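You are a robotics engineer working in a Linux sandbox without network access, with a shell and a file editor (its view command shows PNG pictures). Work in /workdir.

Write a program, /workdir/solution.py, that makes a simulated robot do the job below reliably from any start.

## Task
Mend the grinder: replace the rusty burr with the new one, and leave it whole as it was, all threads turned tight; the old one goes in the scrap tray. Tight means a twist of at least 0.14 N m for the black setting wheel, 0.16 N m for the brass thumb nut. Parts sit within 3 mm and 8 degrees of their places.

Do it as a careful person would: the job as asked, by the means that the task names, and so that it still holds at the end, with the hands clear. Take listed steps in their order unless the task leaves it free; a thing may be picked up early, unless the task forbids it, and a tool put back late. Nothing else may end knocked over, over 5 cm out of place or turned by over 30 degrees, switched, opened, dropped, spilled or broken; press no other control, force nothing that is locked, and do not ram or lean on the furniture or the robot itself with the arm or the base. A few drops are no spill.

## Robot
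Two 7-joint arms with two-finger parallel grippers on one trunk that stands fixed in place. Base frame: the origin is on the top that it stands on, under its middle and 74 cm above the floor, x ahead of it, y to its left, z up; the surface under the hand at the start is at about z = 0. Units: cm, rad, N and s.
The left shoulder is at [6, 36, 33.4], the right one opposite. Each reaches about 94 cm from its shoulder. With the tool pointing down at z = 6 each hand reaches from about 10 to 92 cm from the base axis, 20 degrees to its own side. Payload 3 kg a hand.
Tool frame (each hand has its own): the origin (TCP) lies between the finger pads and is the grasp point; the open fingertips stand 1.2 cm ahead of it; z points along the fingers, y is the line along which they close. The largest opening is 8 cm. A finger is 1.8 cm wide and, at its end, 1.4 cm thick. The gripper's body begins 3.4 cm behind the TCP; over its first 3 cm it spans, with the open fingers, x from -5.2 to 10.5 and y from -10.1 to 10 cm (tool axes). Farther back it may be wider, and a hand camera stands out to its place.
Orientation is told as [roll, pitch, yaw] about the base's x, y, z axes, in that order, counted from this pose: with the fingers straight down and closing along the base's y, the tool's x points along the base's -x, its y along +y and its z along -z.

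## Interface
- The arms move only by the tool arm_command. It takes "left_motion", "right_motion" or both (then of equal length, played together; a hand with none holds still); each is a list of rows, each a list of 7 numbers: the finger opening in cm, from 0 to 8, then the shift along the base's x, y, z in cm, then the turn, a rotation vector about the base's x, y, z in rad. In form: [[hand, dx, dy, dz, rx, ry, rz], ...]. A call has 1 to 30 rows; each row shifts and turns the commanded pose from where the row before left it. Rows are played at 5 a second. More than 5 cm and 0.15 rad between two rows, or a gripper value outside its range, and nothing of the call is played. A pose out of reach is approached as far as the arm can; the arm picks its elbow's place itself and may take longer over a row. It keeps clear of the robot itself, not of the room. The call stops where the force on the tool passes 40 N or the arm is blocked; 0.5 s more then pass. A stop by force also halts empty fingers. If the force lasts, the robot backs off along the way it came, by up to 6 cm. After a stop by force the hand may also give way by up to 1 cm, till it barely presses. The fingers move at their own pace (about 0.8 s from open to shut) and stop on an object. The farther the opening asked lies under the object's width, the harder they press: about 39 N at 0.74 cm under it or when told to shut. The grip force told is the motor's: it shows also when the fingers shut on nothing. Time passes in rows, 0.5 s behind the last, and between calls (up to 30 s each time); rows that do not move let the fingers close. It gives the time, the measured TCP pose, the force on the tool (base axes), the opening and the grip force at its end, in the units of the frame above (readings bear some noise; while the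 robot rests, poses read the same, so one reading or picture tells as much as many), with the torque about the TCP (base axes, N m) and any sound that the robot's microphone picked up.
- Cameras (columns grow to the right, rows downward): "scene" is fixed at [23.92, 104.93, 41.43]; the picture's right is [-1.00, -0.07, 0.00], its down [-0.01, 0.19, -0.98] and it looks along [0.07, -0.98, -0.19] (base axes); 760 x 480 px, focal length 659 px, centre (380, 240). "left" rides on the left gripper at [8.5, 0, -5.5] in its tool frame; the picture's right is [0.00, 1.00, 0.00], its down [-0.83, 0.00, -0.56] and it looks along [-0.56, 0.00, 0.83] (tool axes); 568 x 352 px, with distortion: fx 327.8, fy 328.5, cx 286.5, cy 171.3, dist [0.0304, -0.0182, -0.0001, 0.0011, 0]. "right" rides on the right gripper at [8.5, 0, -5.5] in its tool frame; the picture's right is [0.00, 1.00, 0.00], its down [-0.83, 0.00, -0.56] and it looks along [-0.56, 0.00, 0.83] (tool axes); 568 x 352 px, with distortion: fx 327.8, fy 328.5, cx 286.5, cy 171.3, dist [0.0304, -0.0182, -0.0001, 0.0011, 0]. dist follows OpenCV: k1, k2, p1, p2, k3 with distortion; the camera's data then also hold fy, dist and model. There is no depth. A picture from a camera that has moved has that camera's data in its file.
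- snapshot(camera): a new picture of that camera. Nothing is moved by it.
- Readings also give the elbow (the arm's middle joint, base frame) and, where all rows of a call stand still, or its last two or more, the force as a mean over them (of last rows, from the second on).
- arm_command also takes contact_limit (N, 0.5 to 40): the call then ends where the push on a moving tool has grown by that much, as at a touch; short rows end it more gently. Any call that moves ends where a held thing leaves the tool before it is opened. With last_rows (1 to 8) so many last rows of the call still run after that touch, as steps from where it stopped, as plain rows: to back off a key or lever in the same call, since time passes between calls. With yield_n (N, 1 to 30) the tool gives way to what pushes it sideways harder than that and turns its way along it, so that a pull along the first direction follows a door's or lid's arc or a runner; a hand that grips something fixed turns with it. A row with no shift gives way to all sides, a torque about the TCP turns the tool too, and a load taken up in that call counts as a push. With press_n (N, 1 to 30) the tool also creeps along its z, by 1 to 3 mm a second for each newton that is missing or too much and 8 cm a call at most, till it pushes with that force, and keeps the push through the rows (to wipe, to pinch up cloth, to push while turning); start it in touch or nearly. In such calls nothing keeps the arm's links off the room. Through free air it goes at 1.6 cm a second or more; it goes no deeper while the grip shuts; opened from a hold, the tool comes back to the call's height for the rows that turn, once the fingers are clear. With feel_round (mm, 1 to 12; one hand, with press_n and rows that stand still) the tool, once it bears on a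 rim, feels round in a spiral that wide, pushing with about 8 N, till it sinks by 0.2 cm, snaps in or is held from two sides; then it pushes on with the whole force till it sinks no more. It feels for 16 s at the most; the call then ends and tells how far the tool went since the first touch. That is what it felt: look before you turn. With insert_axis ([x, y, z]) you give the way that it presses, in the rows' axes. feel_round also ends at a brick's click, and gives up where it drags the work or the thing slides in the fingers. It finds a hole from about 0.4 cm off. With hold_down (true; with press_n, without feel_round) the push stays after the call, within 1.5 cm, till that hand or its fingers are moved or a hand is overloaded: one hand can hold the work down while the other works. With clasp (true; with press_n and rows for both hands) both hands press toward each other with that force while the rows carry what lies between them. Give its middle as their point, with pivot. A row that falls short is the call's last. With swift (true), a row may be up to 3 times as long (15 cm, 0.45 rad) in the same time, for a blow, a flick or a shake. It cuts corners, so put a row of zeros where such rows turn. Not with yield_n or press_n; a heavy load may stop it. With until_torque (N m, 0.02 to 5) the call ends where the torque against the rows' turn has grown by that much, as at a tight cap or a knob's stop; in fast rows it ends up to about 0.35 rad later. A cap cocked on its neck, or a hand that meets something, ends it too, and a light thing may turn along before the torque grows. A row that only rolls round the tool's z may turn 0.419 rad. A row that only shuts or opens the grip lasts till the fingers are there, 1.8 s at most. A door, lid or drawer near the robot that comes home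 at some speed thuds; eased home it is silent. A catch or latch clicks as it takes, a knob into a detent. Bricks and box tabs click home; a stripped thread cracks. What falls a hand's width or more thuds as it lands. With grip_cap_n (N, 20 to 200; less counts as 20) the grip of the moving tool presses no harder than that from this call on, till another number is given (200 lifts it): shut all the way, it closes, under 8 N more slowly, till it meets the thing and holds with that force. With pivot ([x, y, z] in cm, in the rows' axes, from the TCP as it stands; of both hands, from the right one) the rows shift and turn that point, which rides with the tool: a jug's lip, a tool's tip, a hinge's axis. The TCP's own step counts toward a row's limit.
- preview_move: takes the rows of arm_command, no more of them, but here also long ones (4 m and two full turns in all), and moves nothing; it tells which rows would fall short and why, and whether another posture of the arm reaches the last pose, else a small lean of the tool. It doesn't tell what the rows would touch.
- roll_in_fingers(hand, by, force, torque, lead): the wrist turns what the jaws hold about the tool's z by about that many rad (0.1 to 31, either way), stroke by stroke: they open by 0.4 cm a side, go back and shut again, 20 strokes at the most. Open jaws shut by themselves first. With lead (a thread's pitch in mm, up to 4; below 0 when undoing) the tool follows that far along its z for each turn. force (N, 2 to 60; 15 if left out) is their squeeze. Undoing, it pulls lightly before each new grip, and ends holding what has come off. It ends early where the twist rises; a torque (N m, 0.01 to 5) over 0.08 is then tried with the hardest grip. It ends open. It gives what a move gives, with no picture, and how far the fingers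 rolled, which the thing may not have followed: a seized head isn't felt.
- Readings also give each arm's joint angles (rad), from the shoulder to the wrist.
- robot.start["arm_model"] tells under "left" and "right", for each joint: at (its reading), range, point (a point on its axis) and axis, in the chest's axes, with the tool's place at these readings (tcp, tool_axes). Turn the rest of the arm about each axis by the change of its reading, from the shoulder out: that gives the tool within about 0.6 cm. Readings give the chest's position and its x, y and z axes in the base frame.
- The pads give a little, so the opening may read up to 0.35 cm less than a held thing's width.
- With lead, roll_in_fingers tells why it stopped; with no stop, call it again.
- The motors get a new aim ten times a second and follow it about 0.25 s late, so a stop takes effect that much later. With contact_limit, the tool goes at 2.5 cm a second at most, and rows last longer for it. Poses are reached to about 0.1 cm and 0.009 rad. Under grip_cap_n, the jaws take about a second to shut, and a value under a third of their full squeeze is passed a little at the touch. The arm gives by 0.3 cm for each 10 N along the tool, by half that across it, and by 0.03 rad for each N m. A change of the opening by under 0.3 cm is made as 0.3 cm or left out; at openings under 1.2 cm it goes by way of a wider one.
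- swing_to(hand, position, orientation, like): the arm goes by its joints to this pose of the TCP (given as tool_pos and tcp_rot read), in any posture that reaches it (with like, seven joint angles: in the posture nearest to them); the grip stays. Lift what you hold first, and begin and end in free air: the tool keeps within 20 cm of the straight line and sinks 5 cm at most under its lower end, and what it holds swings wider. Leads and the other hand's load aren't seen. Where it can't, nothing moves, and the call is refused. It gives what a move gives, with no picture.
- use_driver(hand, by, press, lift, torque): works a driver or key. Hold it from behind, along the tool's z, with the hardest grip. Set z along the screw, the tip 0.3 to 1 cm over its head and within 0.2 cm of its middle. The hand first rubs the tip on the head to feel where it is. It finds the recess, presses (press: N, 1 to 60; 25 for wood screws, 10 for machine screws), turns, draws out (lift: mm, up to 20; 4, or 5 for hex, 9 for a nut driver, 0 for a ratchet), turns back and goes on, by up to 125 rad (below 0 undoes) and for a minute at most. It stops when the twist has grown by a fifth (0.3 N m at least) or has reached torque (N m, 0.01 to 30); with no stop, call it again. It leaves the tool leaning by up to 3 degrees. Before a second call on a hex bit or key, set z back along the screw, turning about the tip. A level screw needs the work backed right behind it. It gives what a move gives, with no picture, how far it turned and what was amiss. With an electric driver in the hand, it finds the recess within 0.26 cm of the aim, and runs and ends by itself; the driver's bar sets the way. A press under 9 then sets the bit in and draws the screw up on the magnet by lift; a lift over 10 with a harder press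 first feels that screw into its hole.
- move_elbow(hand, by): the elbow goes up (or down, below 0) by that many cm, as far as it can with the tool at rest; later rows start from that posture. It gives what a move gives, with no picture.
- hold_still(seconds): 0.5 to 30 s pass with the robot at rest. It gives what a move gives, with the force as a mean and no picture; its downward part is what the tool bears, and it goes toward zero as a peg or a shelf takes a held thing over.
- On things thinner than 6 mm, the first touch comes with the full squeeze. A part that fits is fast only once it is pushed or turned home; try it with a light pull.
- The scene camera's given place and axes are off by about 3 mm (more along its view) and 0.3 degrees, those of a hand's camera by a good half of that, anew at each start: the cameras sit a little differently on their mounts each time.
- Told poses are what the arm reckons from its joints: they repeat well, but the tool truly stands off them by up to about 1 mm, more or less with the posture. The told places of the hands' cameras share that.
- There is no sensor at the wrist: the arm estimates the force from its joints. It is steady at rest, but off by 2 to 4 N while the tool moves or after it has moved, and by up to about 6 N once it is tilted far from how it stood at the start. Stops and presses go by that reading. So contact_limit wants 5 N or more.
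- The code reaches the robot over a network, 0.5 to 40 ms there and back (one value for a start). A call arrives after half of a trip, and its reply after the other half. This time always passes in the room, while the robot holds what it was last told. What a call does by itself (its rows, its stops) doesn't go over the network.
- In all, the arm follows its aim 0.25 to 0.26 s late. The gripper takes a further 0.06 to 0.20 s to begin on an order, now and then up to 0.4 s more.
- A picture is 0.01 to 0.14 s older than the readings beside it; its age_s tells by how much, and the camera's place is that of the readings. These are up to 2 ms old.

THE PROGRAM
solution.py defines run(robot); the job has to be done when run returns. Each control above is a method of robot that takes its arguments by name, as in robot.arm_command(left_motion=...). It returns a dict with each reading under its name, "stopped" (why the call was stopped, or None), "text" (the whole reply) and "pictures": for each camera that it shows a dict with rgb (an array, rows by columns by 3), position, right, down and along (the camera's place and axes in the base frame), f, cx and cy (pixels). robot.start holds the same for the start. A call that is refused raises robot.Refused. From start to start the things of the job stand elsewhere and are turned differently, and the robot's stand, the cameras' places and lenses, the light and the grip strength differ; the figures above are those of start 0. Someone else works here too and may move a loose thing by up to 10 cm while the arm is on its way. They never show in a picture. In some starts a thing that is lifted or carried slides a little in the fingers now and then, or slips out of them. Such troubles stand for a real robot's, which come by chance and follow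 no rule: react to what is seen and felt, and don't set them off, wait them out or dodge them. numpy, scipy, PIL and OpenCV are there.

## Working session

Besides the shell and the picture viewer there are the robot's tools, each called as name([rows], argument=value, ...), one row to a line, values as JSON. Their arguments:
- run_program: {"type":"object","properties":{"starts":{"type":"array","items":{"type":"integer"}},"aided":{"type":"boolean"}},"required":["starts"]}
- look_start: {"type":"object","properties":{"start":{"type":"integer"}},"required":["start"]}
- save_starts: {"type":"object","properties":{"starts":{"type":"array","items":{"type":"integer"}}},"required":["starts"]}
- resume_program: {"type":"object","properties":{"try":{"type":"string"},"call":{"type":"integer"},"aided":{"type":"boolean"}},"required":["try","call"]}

Start 0 reads:
time_s: 0.0
left_tool_pos: [42.92, 51.67, 37.66]
left_tcp_rot: [0.0, 0.0, 0.0]
left_ft_force: [0.0, 0.0, 0.1]
left_moment: [0.0, 0.0, 0.0]
left_width: 8.02
left_grasp_force: 0.1
left_joint angles: [-0.403, -0.483, 0.002, 2.44, 0.0, 1.185, -0.401]
left_elbow: [-0.8, 33.09, 65.21]
right_tool_pos: [47.89, 7.51, 41.16]
right_tcp_rot: [0.0, 0.0, 0.002]
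right_ft_force: [0.3, -0.1, -0.3]
right_moment: [-0.01, 0.05, 0.02]
right_width: 8.02
right_grasp_force: 0.0
right_joint angles: [0.726, 0.133, 0.084, 1.695, -0.012, 1.314, 0.812]
right_elbow: [14.81, -27.29, 63.59]
chest position: [0.01, 0.01, 33.4]
chest axes: [[1.0, 0.0004, 0.0], [-0.0004, 1.0, 0.0], [0.0, 0.0, 1.0]]
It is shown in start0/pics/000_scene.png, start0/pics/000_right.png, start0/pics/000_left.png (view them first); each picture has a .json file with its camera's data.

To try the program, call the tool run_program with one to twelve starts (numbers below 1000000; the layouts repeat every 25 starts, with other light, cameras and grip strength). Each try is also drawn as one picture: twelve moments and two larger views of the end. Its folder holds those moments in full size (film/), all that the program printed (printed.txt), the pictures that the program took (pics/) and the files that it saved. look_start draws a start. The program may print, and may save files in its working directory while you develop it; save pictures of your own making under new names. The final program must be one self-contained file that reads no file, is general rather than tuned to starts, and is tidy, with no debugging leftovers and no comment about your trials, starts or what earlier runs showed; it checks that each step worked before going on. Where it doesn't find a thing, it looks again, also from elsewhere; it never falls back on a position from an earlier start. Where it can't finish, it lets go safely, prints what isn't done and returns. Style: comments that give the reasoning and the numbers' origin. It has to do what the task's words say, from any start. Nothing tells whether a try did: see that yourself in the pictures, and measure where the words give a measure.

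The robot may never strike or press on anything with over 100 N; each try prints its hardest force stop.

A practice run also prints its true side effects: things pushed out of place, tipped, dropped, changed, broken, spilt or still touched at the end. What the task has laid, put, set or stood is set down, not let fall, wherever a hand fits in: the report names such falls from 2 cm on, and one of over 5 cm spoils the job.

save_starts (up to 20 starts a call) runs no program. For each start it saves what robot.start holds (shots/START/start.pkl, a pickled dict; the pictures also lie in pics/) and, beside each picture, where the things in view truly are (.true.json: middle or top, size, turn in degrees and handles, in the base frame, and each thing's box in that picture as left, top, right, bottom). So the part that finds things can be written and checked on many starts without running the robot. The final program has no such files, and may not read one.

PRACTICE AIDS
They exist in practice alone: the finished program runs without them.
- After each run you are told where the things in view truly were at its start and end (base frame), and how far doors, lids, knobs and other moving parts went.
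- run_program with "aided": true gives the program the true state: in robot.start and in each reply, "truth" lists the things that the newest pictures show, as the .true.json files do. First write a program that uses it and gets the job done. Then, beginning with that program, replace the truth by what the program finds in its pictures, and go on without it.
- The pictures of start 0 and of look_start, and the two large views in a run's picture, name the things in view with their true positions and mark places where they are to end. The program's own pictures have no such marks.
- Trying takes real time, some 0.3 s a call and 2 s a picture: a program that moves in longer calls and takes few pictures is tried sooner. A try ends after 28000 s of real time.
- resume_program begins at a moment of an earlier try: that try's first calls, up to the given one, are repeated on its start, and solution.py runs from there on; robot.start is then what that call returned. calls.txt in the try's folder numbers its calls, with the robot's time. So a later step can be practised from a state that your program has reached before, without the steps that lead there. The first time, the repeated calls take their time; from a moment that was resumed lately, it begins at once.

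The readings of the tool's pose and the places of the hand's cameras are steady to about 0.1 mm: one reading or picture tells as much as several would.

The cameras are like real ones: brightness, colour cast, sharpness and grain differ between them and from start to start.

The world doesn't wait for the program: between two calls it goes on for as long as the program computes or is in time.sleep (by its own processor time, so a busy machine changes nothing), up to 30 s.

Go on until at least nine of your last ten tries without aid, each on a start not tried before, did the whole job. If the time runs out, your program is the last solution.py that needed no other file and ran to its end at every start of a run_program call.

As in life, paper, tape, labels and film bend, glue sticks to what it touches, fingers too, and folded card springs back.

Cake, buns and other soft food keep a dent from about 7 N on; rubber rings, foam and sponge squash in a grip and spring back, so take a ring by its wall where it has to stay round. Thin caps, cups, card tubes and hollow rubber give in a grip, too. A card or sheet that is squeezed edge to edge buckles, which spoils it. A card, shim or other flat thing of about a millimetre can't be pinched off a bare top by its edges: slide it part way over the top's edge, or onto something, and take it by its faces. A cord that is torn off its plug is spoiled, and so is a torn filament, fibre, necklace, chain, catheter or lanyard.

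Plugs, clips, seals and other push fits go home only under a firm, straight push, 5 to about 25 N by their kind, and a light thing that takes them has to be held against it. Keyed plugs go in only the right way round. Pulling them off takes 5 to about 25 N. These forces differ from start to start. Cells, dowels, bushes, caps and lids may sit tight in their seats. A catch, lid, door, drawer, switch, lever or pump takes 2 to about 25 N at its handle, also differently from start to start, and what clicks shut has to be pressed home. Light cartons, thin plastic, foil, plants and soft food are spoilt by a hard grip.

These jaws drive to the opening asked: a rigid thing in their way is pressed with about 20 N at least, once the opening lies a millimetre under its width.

```bash
cd /workdir; ls -laR . | head -50; cat start0/pics/*.json; nproc; free -g; python3 -V
```

```text
.:
total 16
drwxr-xr-x  4 agent agent 4096 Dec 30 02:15 .
drwxr-xr-x 22 root  root  4096 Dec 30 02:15 ..
drwxr-xr-x  2 agent agent 4096 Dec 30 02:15 pics
drwxr-xr-x  3 agent agent 4096 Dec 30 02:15 start0

./pics:
total 8
drwxr-xr-x 2 agent agent 4096 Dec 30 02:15 .
drwxr-xr-x 4 agent agent 4096 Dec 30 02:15 ..

./start0:
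total 12
drwxr-xr-x 3 agent agent 4096 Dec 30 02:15 .
drwxr-xr-x 4 agent agent 4096 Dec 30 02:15 ..
drwxr-xr-x 2 agent agent 4096 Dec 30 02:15 pics

./start0/pics:
total 1084
drwxr-xr-x 2 agent agent   4096 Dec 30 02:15 .
drwxr-xr-x 3 agent agent   4096 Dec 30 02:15 ..
-rw-r--r-- 1 agent agent    272 Jan  1  1970 000_left.json
-rw-r--r-- 1 agent agent 254925 Jan  1  1970 000_left.png
-rw-r--r-- 1 agent agent    268 Jan  1  1970 000_right.json
-rw-r--r-- 1 agent agent 280966 Jan  1  1970 000_right.png
-rw-r--r-- 1 agent agent    196 Jan  1  1970 000_scene.json
-rw-r--r-- 1 agent agent 545713 Jan  1  1970 000_scene.png
{"position": [34.43, 51.65, 43.04], "right": [0.0016, 1.0, 0.0004], "down": [0.8273, -0.0014, 0.5618], "along": [0.5618, -0.0006, -0.8273], "f": 327.8, "cx": 286.5, "cy": 171.3, "fy": 328.5, "dist": [0.0304, -0.0182, -0.0001, 0.0011, 0], "model": "radial", "age_s": 0.024}{"position": [39.36, 7.38, 46.58], "right": [0.0004, 1.0, 0.0003], "down": [0.8271, -0.0005, 0.5621], "along": [0.5621, -0.0, -0.8271], "f": 327.8, "cx": 286.5, "cy": 171.3, "fy": 328.5, "dist": [0.0304, -0.0182, -0.0001, 0.0011, 0], "model": "radial", "age_s": 0.021}{"position": [23.92, 104.93, 41.43], "right": [-0.9976, -0.069, 0.0], "down": [-0.0128, 0.1857, -0.9825], "along": [0.0677, -0.9802, -0.1862], "f": 659.4, "cx": 380.0, "cy": 240.0, "age_s": 0.042}2
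               total        used        free      shared  buff/cache   available
Mem:               3           0           3           0           0           3
Swap:              0           0           0
Python 3.13.15
```

View /workdir/start0/pics/000_scene.png

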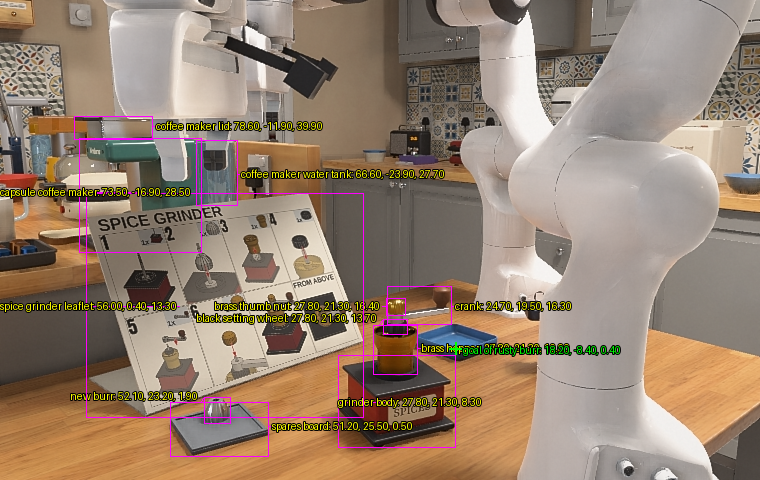

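View /workdir/start0/pics/000_right.png

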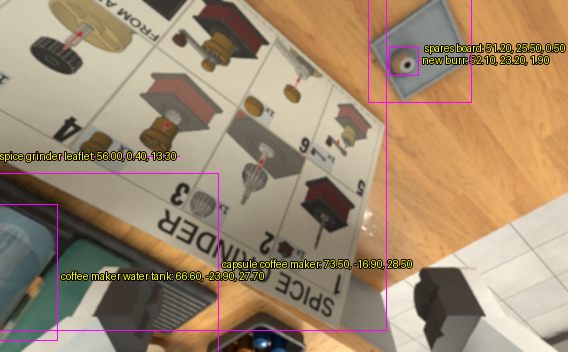

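View /workdir/start0/pics/000_left.png

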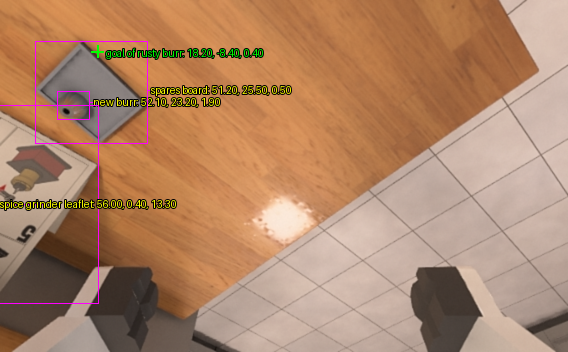

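save_starts(starts=[0,1,2,3,4,5,6,7,8,9,10,11,12])

```text
shots/0: start.pkl, pics/000_scene.true.json, pics/000_right.true.json, pics/000_left.true.json
shots/1: start.pkl, pics/000_scene.true.json, pics/000_right.true.json, pics/000_left.true.json
shots/2: start.pkl, pics/000_scene.true.json, pics/000_right.true.json, pics/000_left.true.json
shots/3: start.pkl, pics/000_scene.true.json, pics/000_right.true.json, pics/000_left.true.json
shots/4: start.pkl, pics/000_scene.true.json, pics/000_right.true.json, pics/000_left.true.json
shots/5: start.pkl, pics/000_scene.true.json, pics/000_right.true.json, pics/000_left.true.json
shots/6: start.pkl, pics/000_scene.true.json, pics/000_right.true.json, pics/000_left.true.json
shots/7: start.pkl, pics/000_scene.true.json, pics/000_right.true.json, pics/000_left.true.json
shots/8: start.pkl, pics/000_scene.true.json, pics/000_right.true.json, pics/000_left.true.json
shots/9: start.pkl, pics/000_scene.true.json, pics/000_right.true.json, pics/000_left.true.json
shots/10: start.pkl, pics/000_scene.true.json, pics/000_right.true.json, pics/000_left.true.json
shots/11: start.pkl, pics/000_scene.true.json, pics/000_right.true.json, pics/000_left.true.json
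shots/12: start.pkl, pics/000_scene.true.json, pics/000_right.true.json, pics/000_left.true.json
```

save_starts(starts=[13,14,15,16,17,18,19,20,21,22,23,24])

```text
shots/13: start.pkl, pics/000_scene.true.json, pics/000_right.true.json, pics/000_left.true.json
shots/14: start.pkl, pics/000_scene.true.json, pics/000_right.true.json, pics/000_left.true.json
shots/15: start.pkl, pics/000_scene.true.json, pics/000_right.true.json, pics/000_left.true.json
shots/16: start.pkl, pics/000_scene.true.json, pics/000_right.true.json, pics/000_left.true.json
shots/17: start.pkl, pics/000_scene.true.json, pics/000_right.true.json, pics/000_left.true.json
shots/18: start.pkl, pics/000_scene.true.json, pics/000_right.true.json, pics/000_left.true.json
shots/19: start.pkl, pics/000_scene.true.json, pics/000_right.true.json, pics/000_left.true.json
shots/20: start.pkl, pics/000_scene.true.json, pics/000_right.true.json, pics/000_left.true.json
shots/21: start.pkl, pics/000_scene.true.json, pics/000_right.true.json, pics/000_left.true.json
shots/22: start.pkl, pics/000_scene.true.json, pics/000_right.true.json, pics/000_left.true.json
shots/23: start.pkl, pics/000_scene.true.json, pics/000_right.true.json, pics/000_left.true.json
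shots/24: start.pkl, pics/000_scene.true.json, pics/000_right.true.json, pics/000_left.true.json
```

```bash
cd /workdir; ls -R shots/0; cat shots/0/pics/000_scene.true.json; echo; python3 -c "
import pickle
d=pickle.load(open('shots/0/start.pkl','rb'))
for k,v in d.items():
    if k!='pictures': print(k,':',v)
for k,v in d['pictures'].items():
    print(k,{a:b for a,b in v.items() if a!='rgb'})
"; pip list 2>/dev/null
```

```text
shots/0:
pics
start.pkl

shots/0/pics:
000_left.json
000_left.png
000_left.true.json
000_right.json
000_right.png
000_right.true.json
000_scene.json
000_scene.png
000_scene.true.json
{"time_s": 0.0, "things": [{"name": "grinder body", "centre": [27.8, 21.3, 8.3], "size": [12.0, 12.0, 16.6], "yaw": -150.0, "tilt": 0, "foot_top_z": [0.0, 16.6], "box": [338, 355, 455, 447]}, {"name": "new burr", "centre": [52.1, 23.2, 1.9], "size": [3.3, 3.3, 2.6], "yaw": -162.0, "tilt": 0, "foot_top_z": [0.6, 3.2], "box": [204, 397, 230, 423]}, {"name": "brass hopper", "centre": [27.8, 21.3, 10.0], "size": [5.7, 5.7, 5.9], "yaw": -150.0, "tilt": 0, "foot_top_z": [7.1, 13.0], "box": [373, 325, 417, 374]}, {"name": "crank", "centre": [24.7, 19.5, 16.3], "size": [9.3, 2.4, 4.0], "yaw": -150.0, "tilt": 0, "foot_top_z": [14.3, 18.3], "box": [387, 286, 451, 324]}, {"name": "black setting wheel", "centre": [27.8, 21.3, 13.7], "size": [3.1, 3.1, 1.3], "yaw": -150.0, "tilt": 0, "foot_top_z": [13.0, 14.3], "box": [383, 319, 407, 334]}, {"name": "brass thumb nut", "centre": [27.8, 21.3, 16.4], "size": [2.5, 2.5, 1.7], "yaw": -150.0, "tilt": 0, "foot_top_z": [15.6, 17.3], "box": [386, 298, 405, 315]}, {"name": "scrap", "top": [18.2, -8.4, 0.4], "size": [10.4, 10.4], "yaw": -134.0}, {"name": "spice grinder leaflet", "centre": [56.0, 0.4, 13.3], "size": [42.0, 19.3, 26.5], "yaw":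 -130.0, "tilt": 0, "foot_top_z": [0.0, 26.5], "box": [86, 193, 363, 417]}, {"name": "coffee maker lid", "centre": [78.6, -11.9, 39.9], "handles": [[83.2, -7.3, 40.6]], "moves": "turns", "axis": [0.71, -0.71, 0.0], "pivot": [75.1, -15.4, 38.0], "now": -0.0, "shut_open": [0.0, 85.0], "box": [74, 116, 152, 139]}, {"name": "capsule coffee maker", "centre": [73.5, -16.9, 28.5], "size": [12.4, 30.0, 23.0], "yaw": 135.0, "tilt": 0, "foot_top_z": [17.0, 40.1], "box": [79, 138, 201, 252]}, {"name": "coffee maker water tank", "centre": [66.6, -23.9, 27.7], "size": [9.6, 9.2, 17.0], "yaw": 135.0, "tilt": 0, "foot_top_z": [19.2, 36.2], "box": [196, 140, 237, 205]}, {"name": "spares board", "centre": [51.2, 25.5, 0.5], "size": [10.0, 10.0, 0.9], "yaw": -144.0, "tilt": 0, "foot_top_z": [0.0, 0.9], "box": [170, 402, 268, 456]}]}
stopped : None
text : time_s: 0.0
left_tool_pos: [42.92, 51.67, 37.66]
left_tcp_rot: [0.0, 0.0, 0.0]
left_ft_force: [0.0, 0.0, 0.1]
left_moment: [0.0, 0.0, 0.0]
left_width: 8.02
left_grasp_force: 0.1
left_joint angles: [-0.403, -0.483, 0.002, 2.44, 0.0, 1.185, -0.401]
left_elbow: [-0.8, 33.09, 65.21]
right_tool_pos: [47.89, 7.51, 41.16]
right_tcp_rot: [0.0, 0.0, 0.002]
right_ft_force: [0.3, -0.1, -0.3]
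right_moment: [-0.01, 0.05, 0.02]
right_width: 8.02
right_grasp_force: 0.0
right_joint angles: [0.726, 0.133, 0.084, 1.695, -0.012, 1.314, 0.812]
right_elbow: [14.81, -27.29, 63.59]
chest position: [0.01, 0.01, 33.4]
chest axes: [[1.0, 0.0004, 0.0], [-0.0004, 1.0, 0.0], [0.0, 0.0, 1.0]]
time_s : 0.0
left_tool_pos : [42.92, 51.67, 37.66]
left_tcp_rot : [0.0, 0.0, 0.0]
left_ft_force : [0.0, 0.0, 0.1]
left_moment : [0.0, 0.0, 0.0]
left_width : 8.02
left_grasp_force : 0.1
left_joint angles : [-0.403, -0.483, 0.002, 2.44, 0.0, 1.185, -0.401]
left_elbow : [-0.8, 33.09, 65.21]
right_tool_pos : [47.89, 7.51, 41.16]
right_tcp_rot : [0.0, 0.0, 0.002]
right_ft_force : [0.3, -0.1, -0.3]
right_moment : [-0.01, 0.05, 0.02]
right_width : 8.02
right_grasp_force : 0.0
right_joint angles : [0.726, 0.133, 0.084, 1.695, -0.012, 1.314, 0.812]
right_elbow : [14.81, -27.29, 63.59]
chest position : [0.01, 0.01, 33.4]
chest axes : [[1.0, 0.0004, 0.0], [-0.0004, 1.0, 0.0], [0.0, 0.0, 1.0]]
arm_model : {'left': {'at': [-0.403, -0.48258, 0.00175, 2.44049, 0.0007, 1.18421, -0.40177], 'range': [[-2.86234, 2.86234], [-1.72788, 1.72788], [-2.86234, 2.86234], [0.10472, 3.03687], [-2.86234, 2.86234], [-0.57596, 3.12414], [-3.64774, 2.07694]], 'point': [[6.0, 36.0, 0.0], [6.0, 36.0, 0.0], [-7.49, 30.25, 27.99], [-0.76, 33.1, 31.82], [34.84, 48.21, 24.97], [34.84, 48.21, 24.97], [42.93, 51.65, 14.26]], 'axis': [[0.0, 0.0, -1.0], [-0.3921, 0.9199, 0.0], [0.4269, 0.182, -0.8858], [-0.3906, 0.9205, 0.0008], [-0.8523, -0.362, 0.3774], [-0.3909, 0.9205, 0.0003], [0.0005, -0.0001, 1.0]], 'slides': [False, False, False, False, False, False, False], 'tcp': [42.92, 51.65, 4.26], 'tool_axes': [[-1.0, 0.0002, 0.0005], [0.0002, 1.0, 0.0001], [-0.0005, 0.0001, -1.0]]}, 'right': {'at': [0.72553, 0.13334, 0.0843, 1.69471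, -0.01169, 1.31388, 0.81105], 'range': [[-2.86234, 2.86234], [-1.72788, 1.72788], [-2.86234, 2.86234], [0.10472, 3.03687], [-2.86234, 2.86234], [-0.57596, 3.12414], [-3.64774, 2.07694]], 'point': [[6.0, -36.0, 0.0], [6.0, -36.0, 0.0], [9.14, -33.21, 31.32], [14.78, -27.29, 30.23], [41.84, 1.12, 28.46], [41.84, 1.12, 28.46], [47.9, 7.5, 17.76]], 'axis': [[0.0, 0.0, 1.0], [-0.6635, 0.7482, 0.0], [0.0994, 0.0882, 0.9911], [-0.7236, 0.6902, 0.0112], [0.6655, 0.7018, -0.254], [-0.7257, 0.6881, -0.0002], [0.0002, 0.0, -1.0]], 'slides': [False, False, False, False, False, False, False], 'tcp': [47.9, 7.5, 7.76], 'tool_axes': [[-1.0, -0.0009, -0.0002], [-0.0009, 1.0, 0.0], [0.0002, 0.0, -1.0]]}}
scene {'position': array([ 23.92, 104.93,  41.43]), 'right': array([-0.9976, -0.069 ,  0.    ]), 'down': array([-0.0128,  0.1857, -0.9825]), 'along': array([ 0.0677, -0.9802, -0.1862]), 'f': 659.4, 'cx': 380.0, 'cy': 240.0, 'age_s': 0.042}
right {'position': array([39.36,  7.38, 46.58]), 'right': array([4.e-04, 1.e+00, 3.e-04]), 'down': array([ 8.271e-01, -5.000e-04,  5.621e-01]), 'along': array([ 0.5621, -0.    , -0.8271]), 'f': 327.8, 'cx': 286.5, 'cy': 171.3, 'fy': 328.5, 'dist': array([ 0.0304, -0.0182, -0.0001,  0.0011,  0.    ]), 'model': 'radial', 'age_s': 0.021}
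left {'position': array([34.43, 51.65, 43.04]), 'right': array([1.6e-03, 1.0e+00, 4.0e-04]), 'down': array([ 0.8273, -0.0014,  0.5618]), 'along': array([ 5.618e-01, -6.000e-04, -8.273e-01]), 'f': 327.8, 'cx': 286.5, 'cy': 171.3, 'fy': 328.5, 'dist': array([ 0.0304, -0.0182, -0.0001,  0.0011,  0.    ]), 'model': 'radial', 'age_s': 0.024}
```

```bash
cd /workdir; python3 -c "
import json,pickle,glob
for s in range(25):
    T={}
    for c in ['scene','left','right']:
        for t in json.load(open(f'shots/{s}/pics/000_{c}.true.json'))['things']:
            T.setdefault(t['name'],t)
    d=pickle.load(open(f'shots/{s}/start.pkl','rb'))
    print('--',s,'L',d['left_tool_pos'],'R',d['right_tool_pos'],'cam',d['pictures']['scene']['position'],d['pictures']['scene']['along'],d['pictures']['scene']['f'])
    for n,t in T.items():
        print('   ',n,t.get('centre',t.get('top')),t.get('size'),t.get('yaw'))
" > summary.txt; head -120 summary.txt
```

```text
-- 0 L [42.92, 51.67, 37.66] R [47.89, 7.51, 41.16] cam [ 23.92 104.93  41.43] [ 0.0677 -0.9802 -0.1862] 659.4
    grinder body [27.8, 21.3, 8.3] [12.0, 12.0, 16.6] -150.0
    new burr [52.1, 23.2, 1.9] [3.3, 3.3, 2.6] -162.0
    brass hopper [27.8, 21.3, 10.0] [5.7, 5.7, 5.9] -150.0
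    crank [24.7, 19.5, 16.3] [9.3, 2.4, 4.0] -150.0
    black setting wheel [27.8, 21.3, 13.7] [3.1, 3.1, 1.3] -150.0
    brass thumb nut [27.8, 21.3, 16.4] [2.5, 2.5, 1.7] -150.0
    scrap [18.2, -8.4, 0.4] [10.4, 10.4] -134.0
    spice grinder leaflet [56.0, 0.4, 13.3] [42.0, 19.3, 26.5] -130.0
    coffee maker lid [78.6, -11.9, 39.9] None None
    capsule coffee maker [73.5, -16.9, 28.5] [12.4, 30.0, 23.0] 135.0
    coffee maker water tank [66.6, -23.9, 27.7] [9.6, 9.2, 17.0] 135.0
    spares board [51.2, 25.5, 0.5] [10.0, 10.0, 0.9] -144.0
-- 1 L [51.78, 6.6, 41.18] R [46.35, -45.34, 36.08] cam [-46.05  -1.81  39.01] [ 0.966  -0.1292 -0.2238] 532.9
    grinder body [27.5, -7.2, 8.3] [12.0, 12.0, 16.6] -39.0
    new burr [11.5, 5.5, 1.9] [3.3, 3.3, 2.6] -62.0
    brass hopper [27.5, -7.2, 10.0] [5.7, 5.7, 5.9] -39.0
    crank [30.4, -9.5, 16.3] [9.3, 2.4, 4.0] -39.0
    black setting wheel [27.5, -7.2, 13.7] [3.1, 3.1, 1.3] -39.0
    brass thumb nut [27.5, -7.2, 16.4] [2.5, 2.5, 1.7] -39.0
    scrap [53.4, -27.3, 0.4] [10.4, 10.4] -39.0
    coffee maker brew button [59.0, 27.2, 37.2] None None
    coffee maker water tank [66.3, 24.2, 27.7] [9.6, 9.2, 17.0] -135.0
    coffee maker lid [54.4, 36.2, 39.9] None None
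    capsule coffee maker [59.4, 31.1, 28.5] [12.4, 30.0, 23.0] -135.0
    spice grinder leaflet [51.6, 3.9, 13.3] [42.0, 19.3, 26.5] -42.0
    capsule coffee maker socket switch [81.7, 17.8, 30.9] None None
    capsule coffee maker plug [83.0, 20.2, 27.5] [4.7, 4.5, 2.2] -135.0
    capsule coffee maker cord [78.0, 20.0, 18.9] None None
    scrap tray [53.4, -27.3, 1.1] [11.0, 11.0, 2.2] -39.0
-- 2 L [52.01, -0.05, 37.32] R [40.76, -33.08, 38.46] cam [ 46.26 -90.56  53.14] [-0.1793  0.8923 -0.4144] 500.4
    grinder body [29.0, -6.2, 8.3] [12.0, 12.0, 16.6] -48.0
    new burr [14.1, 4.2, 1.9] [3.3, 3.3, 2.6] 8.0
    brass hopper [29.0, -6.2, 10.0] [5.7, 5.7, 5.9] -48.0
    crank [31.4, -8.9, 16.3] [9.3, 2.4, 4.0] -48.0
    black setting wheel [29.0, -6.2, 13.7] [3.1, 3.1, 1.3] -48.0
    brass thumb nut [29.0, -6.2, 16.4] [2.5, 2.5, 1.7] -48.0
    scrap [53.0, -26.3, 0.4] [10.4, 10.4] -16.0
    coffee maker brew button [59.0, 27.2, 37.2] None None
    spice grinder leaflet [54.1, 2.2, 13.3] [42.0, 19.3, 26.5] -50.0
    coffee maker water tank [66.3, 24.2, 27.7] [9.6, 9.2, 17.0] -135.0
    coffee maker power button [63.3, 31.5, 37.2] None None
    capsule coffee maker [59.4, 31.1, 28.5] [12.4, 30.0, 23.0] -135.0
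    coffee maker lid [54.4, 36.2, 39.9] None None
    capsule coffee maker cord [78.0, 20.0, 18.9] None None
    scrap tray [53.0, -26.3, 1.1] [11.0, 11.0, 2.2] -16.0
-- 3 L [56.33, 11.37, 37.52] R [48.84, -43.33, 42.73] cam [ 48.68 -91.42  45.8 ] [-0.2022  0.9238 -0.325 ] 518.9
    grinder body [25.0, -4.4, 8.3] [12.0, 12.0, 16.6] -97.0
    new burr [9.8, 8.4, 1.9] [3.3, 3.3, 2.6] -47.0
    brass hopper [25.0, -4.4, 10.0] [5.7, 5.7, 5.9] -97.0
    crank [24.5, -8.1, 16.3] [9.3, 2.4, 4.0] -97.0
    black setting wheel [25.0, -4.4, 13.7] [3.1, 3.1, 1.3] -97.0
    brass thumb nut [25.0, -4.4, 16.4] [2.5, 2.5, 1.7] -97.0
    scrap [52.8, -26.1, 0.4] [10.4, 10.4] -43.0
    coffee maker water tank [66.3, 24.2, 27.7] [9.6, 9.2, 17.0] -135.0
    coffee maker power button [63.3, 31.5, 37.2] None None
    capsule coffee maker [59.4, 31.1, 28.5] [12.4, 30.0, 23.0] -135.0
    coffee maker lid [54.3, 36.2, 39.9] None None
    capsule coffee maker cord [78.0, 20.0, 18.9] None None
    capsule coffee maker plug [83.0, 20.2, 27.5] [4.7, 4.5, 2.2] -135.0
    spice grinder leaflet [53.8, 1.3, 13.3] [42.0, 19.3, 26.5] -40.0
    frother jug [74.2, 40.2, 26.0] [12.8, 8.6, 11.0] 45.0
    milk frother [75.7, 41.7, 18.8] [11.2, 11.2, 3.5] -135.0
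-- 4 L [52.24, -2.46, 39.16] R [41.33, -50.66, 38.95] cam [-49.37 -10.12  45.1 ] [ 0.964  -0.0376 -0.2631] 607.7
    grinder body [20.9, -10.7, 8.3] [12.0, 12.0, 16.6] -76.0
    new burr [16.6, 7.0, 1.9] [3.3, 3.3, 2.6] -99.0
    brass hopper [20.9, -10.7, 10.0] [5.7, 5.7, 5.9] -76.0
    crank [21.8, -14.2, 16.3] [9.3, 2.4, 4.0] -76.0
    black setting wheel [20.9, -10.7, 13.7] [3.1, 3.1, 1.3] -76.0
    brass thumb nut [20.9, -10.7, 16.4] [2.5, 2.5, 1.7] -76.0
    scrap [52.5, -27.0, 0.4] [10.4, 10.4] -58.0
    coffee maker brew button [59.0, 27.2, 37.2] None None
    spice grinder leaflet [53.5, 3.5, 13.3] [42.0, 19.3, 26.5] -43.0
    coffee maker water tank [66.3, 24.2, 27.7] [9.6, 9.2, 17.0] -135.0
    capsule coffee maker [59.4, 31.1, 28.5] [12.4, 30.0, 23.0] -135.0
    coffee maker lid [54.4, 36.2, 39.9] None None
    capsule coffee maker cord [78.0, 20.0, 18.9] None None
-- 5 L [50.17, 44.48, 45.55] R [60.97, 0.1, 39.46] cam [ -8.99 -88.86 103.36] [ 0.2455  0.7527 -0.6108] 659.4
    grinder body [11.9, 15.6, 8.3] [12.0, 12.0, 16.6] -116.0
    brass hopper [11.9, 15.6, 10.0] [5.7, 5.7, 5.9] -116.0
    crank [10.4, 12.3, 16.3] [9.3, 2.4, 4.0] -116.0
    black setting wheel [11.9, 15.6, 13.7] [3.1, 3.1, 1.3] -116.0
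    brass thumb nut [11.9, 15.6, 16.4] [2.5, 2.5, 1.7] -116.0
    scrap [31.9, -22.7, 0.4] [10.4, 10.4] -89.0
    coffee maker water tank [79.0, 5.2, 27.7] [9.6, 9.2, 17.0] 180.0
    coffee maker power button [82.0, 12.5, 37.2] None None
    capsule coffee maker [79.0, 15.0, 28.5] [12.4, 30.0, 23.0] 180.0
    capsule coffee maker plug [88.0, -9.4, 27.5] [4.7, 4.5, 2.2] 180.0
    capsule coffee maker cord [84.3, -6.0, 18.9] None None
    spice grinder leaflet [55.0, 3.0, 13.3] [42.0, 19.3, 26.5] -89.0
    mild coffee capsule [75.7, 44.2, 18.8] [3.4, 3.4, 2.7] 179.0
    dark coffee capsule [79.5, 44.2, 18.8] [3.4, 3.4, 2.7] 179.0
-- 6 L [48.35, -4.21, 43.1] R [45.79, -42.95, 46.63] cam [-46.32   1.99  55.22] [ 0.8886 -0.2012 -0.4122] 544.4
    grinder body [22.2, -8.8, 8.3] [12.0, 12.0, 16.6] -36.0
    new burr [13.3, 7.3, 1.9] [3.3, 3.3, 2.6] -34.0
    brass hopper [22.2, -8.8, 10.0] [5.7, 5.7, 5.9] -36.0
    crank [25.2, -10.9, 16.3] [9.3, 2.4, 4.0] -36.0
    black setting wheel [22.2, -8.8, 13.7] [3.1, 3.1, 1.3] -36.0
    brass thumb nut [22.2, -8.8, 16.4] [2.5, 2.5, 1.7] -36.0
    scrap [53.5, -26.8, 0.4] [10.4, 10.4] -55.0
    coffee maker brew button [59.0, 27.2, 37.2] None None
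    spice grinder leaflet [54.2, 5.9, 13.3] [42.0, 19.3, 26.5] -45.0
    coffee maker water tank [66.3, 24.2, 27.7] [9.6, 9.2, 17.0] -135.0
    capsule coffee maker [59.4, 31.1, 28.5] [12.4, 30.0, 23.0] -135.0
    coffee maker lid [54.4, 36.2, 39.9] None None
    capsule coffee maker socket switch [81.7, 17.8, 30.9] None None
-- 7 L [47.67, 38.73, 43.84] R [55.43, -0.36, 39.35] cam [ -7.95  19.94 106.36] [ 0.3391 -0.2048 -0.9182] 507.9
    grinder body [17.4, 15.7, 8.3] [12.0, 12.0, 16.6] -103.0
    new burr [28.5, 29.0, 1.9] [3.3, 3.3, 2.6] -52.0
    brass hopper [17.4, 15.7, 10.0] [5.7, 5.7, 5.9] -103.0
    crank [16.6, 12.1, 16.3] [9.3, 2.4, 4.0] -103.0
    black setting wheel [17.4, 15.7, 13.7] [3.1, 3.1, 1.3] -103.0
    brass thumb nut [17.4, 15.7, 16.4] [2.5, 2.5, 1.7] -103.0
    rusty burr [17.4, 15.7, 9.0] [3.3, 3.3, 2.6] -103.0
    scrap [32.0, -19.0, 0.4] [10.4, 10.4] -90.0
    coffee maker brew button [76.0, 12.5, 37.2] None None
    coffee maker water tank [79.0, 5.2, 27.7] [9.6, 9.2, 17.0] 180.0
    capsule coffee maker [79.0, 15.0, 28.5] [12.4, 30.0, 23.0] 180.0
    spice grinder leaflet [54.8, 8.1, 13.3] [42.0, 19.3, 26.5] -87.0
    coffee maker lid [79.0, 22.1, 39.9] None None
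```

```bash
cd /workdir; mkdir -p v; python3 -c "
from PIL import Image
import pickle
for k in range(0,25,6):
    im=Image.new('RGB',(760*2,480*3))
    for i,s in enumerate(range(k,min(k+6,25))):
        d=pickle.load(open(f'shots/{s}/start.pkl','rb'))
        im.paste(Image.fromarray(d['pictures']['scene']['rgb']),((i%2)*760,(i//2)*480))
    im.save(f'v/scenes{k}.png')
d=pickle.load(open(f'shots/0/start.pkl','rb'))
Image.fromarray(d['pictures']['scene']['rgb']).crop((80,180,480,480)).resize((1600,1200),Image.LANCZOS).save('v/a.png')
"
```

```text
(no output)
```

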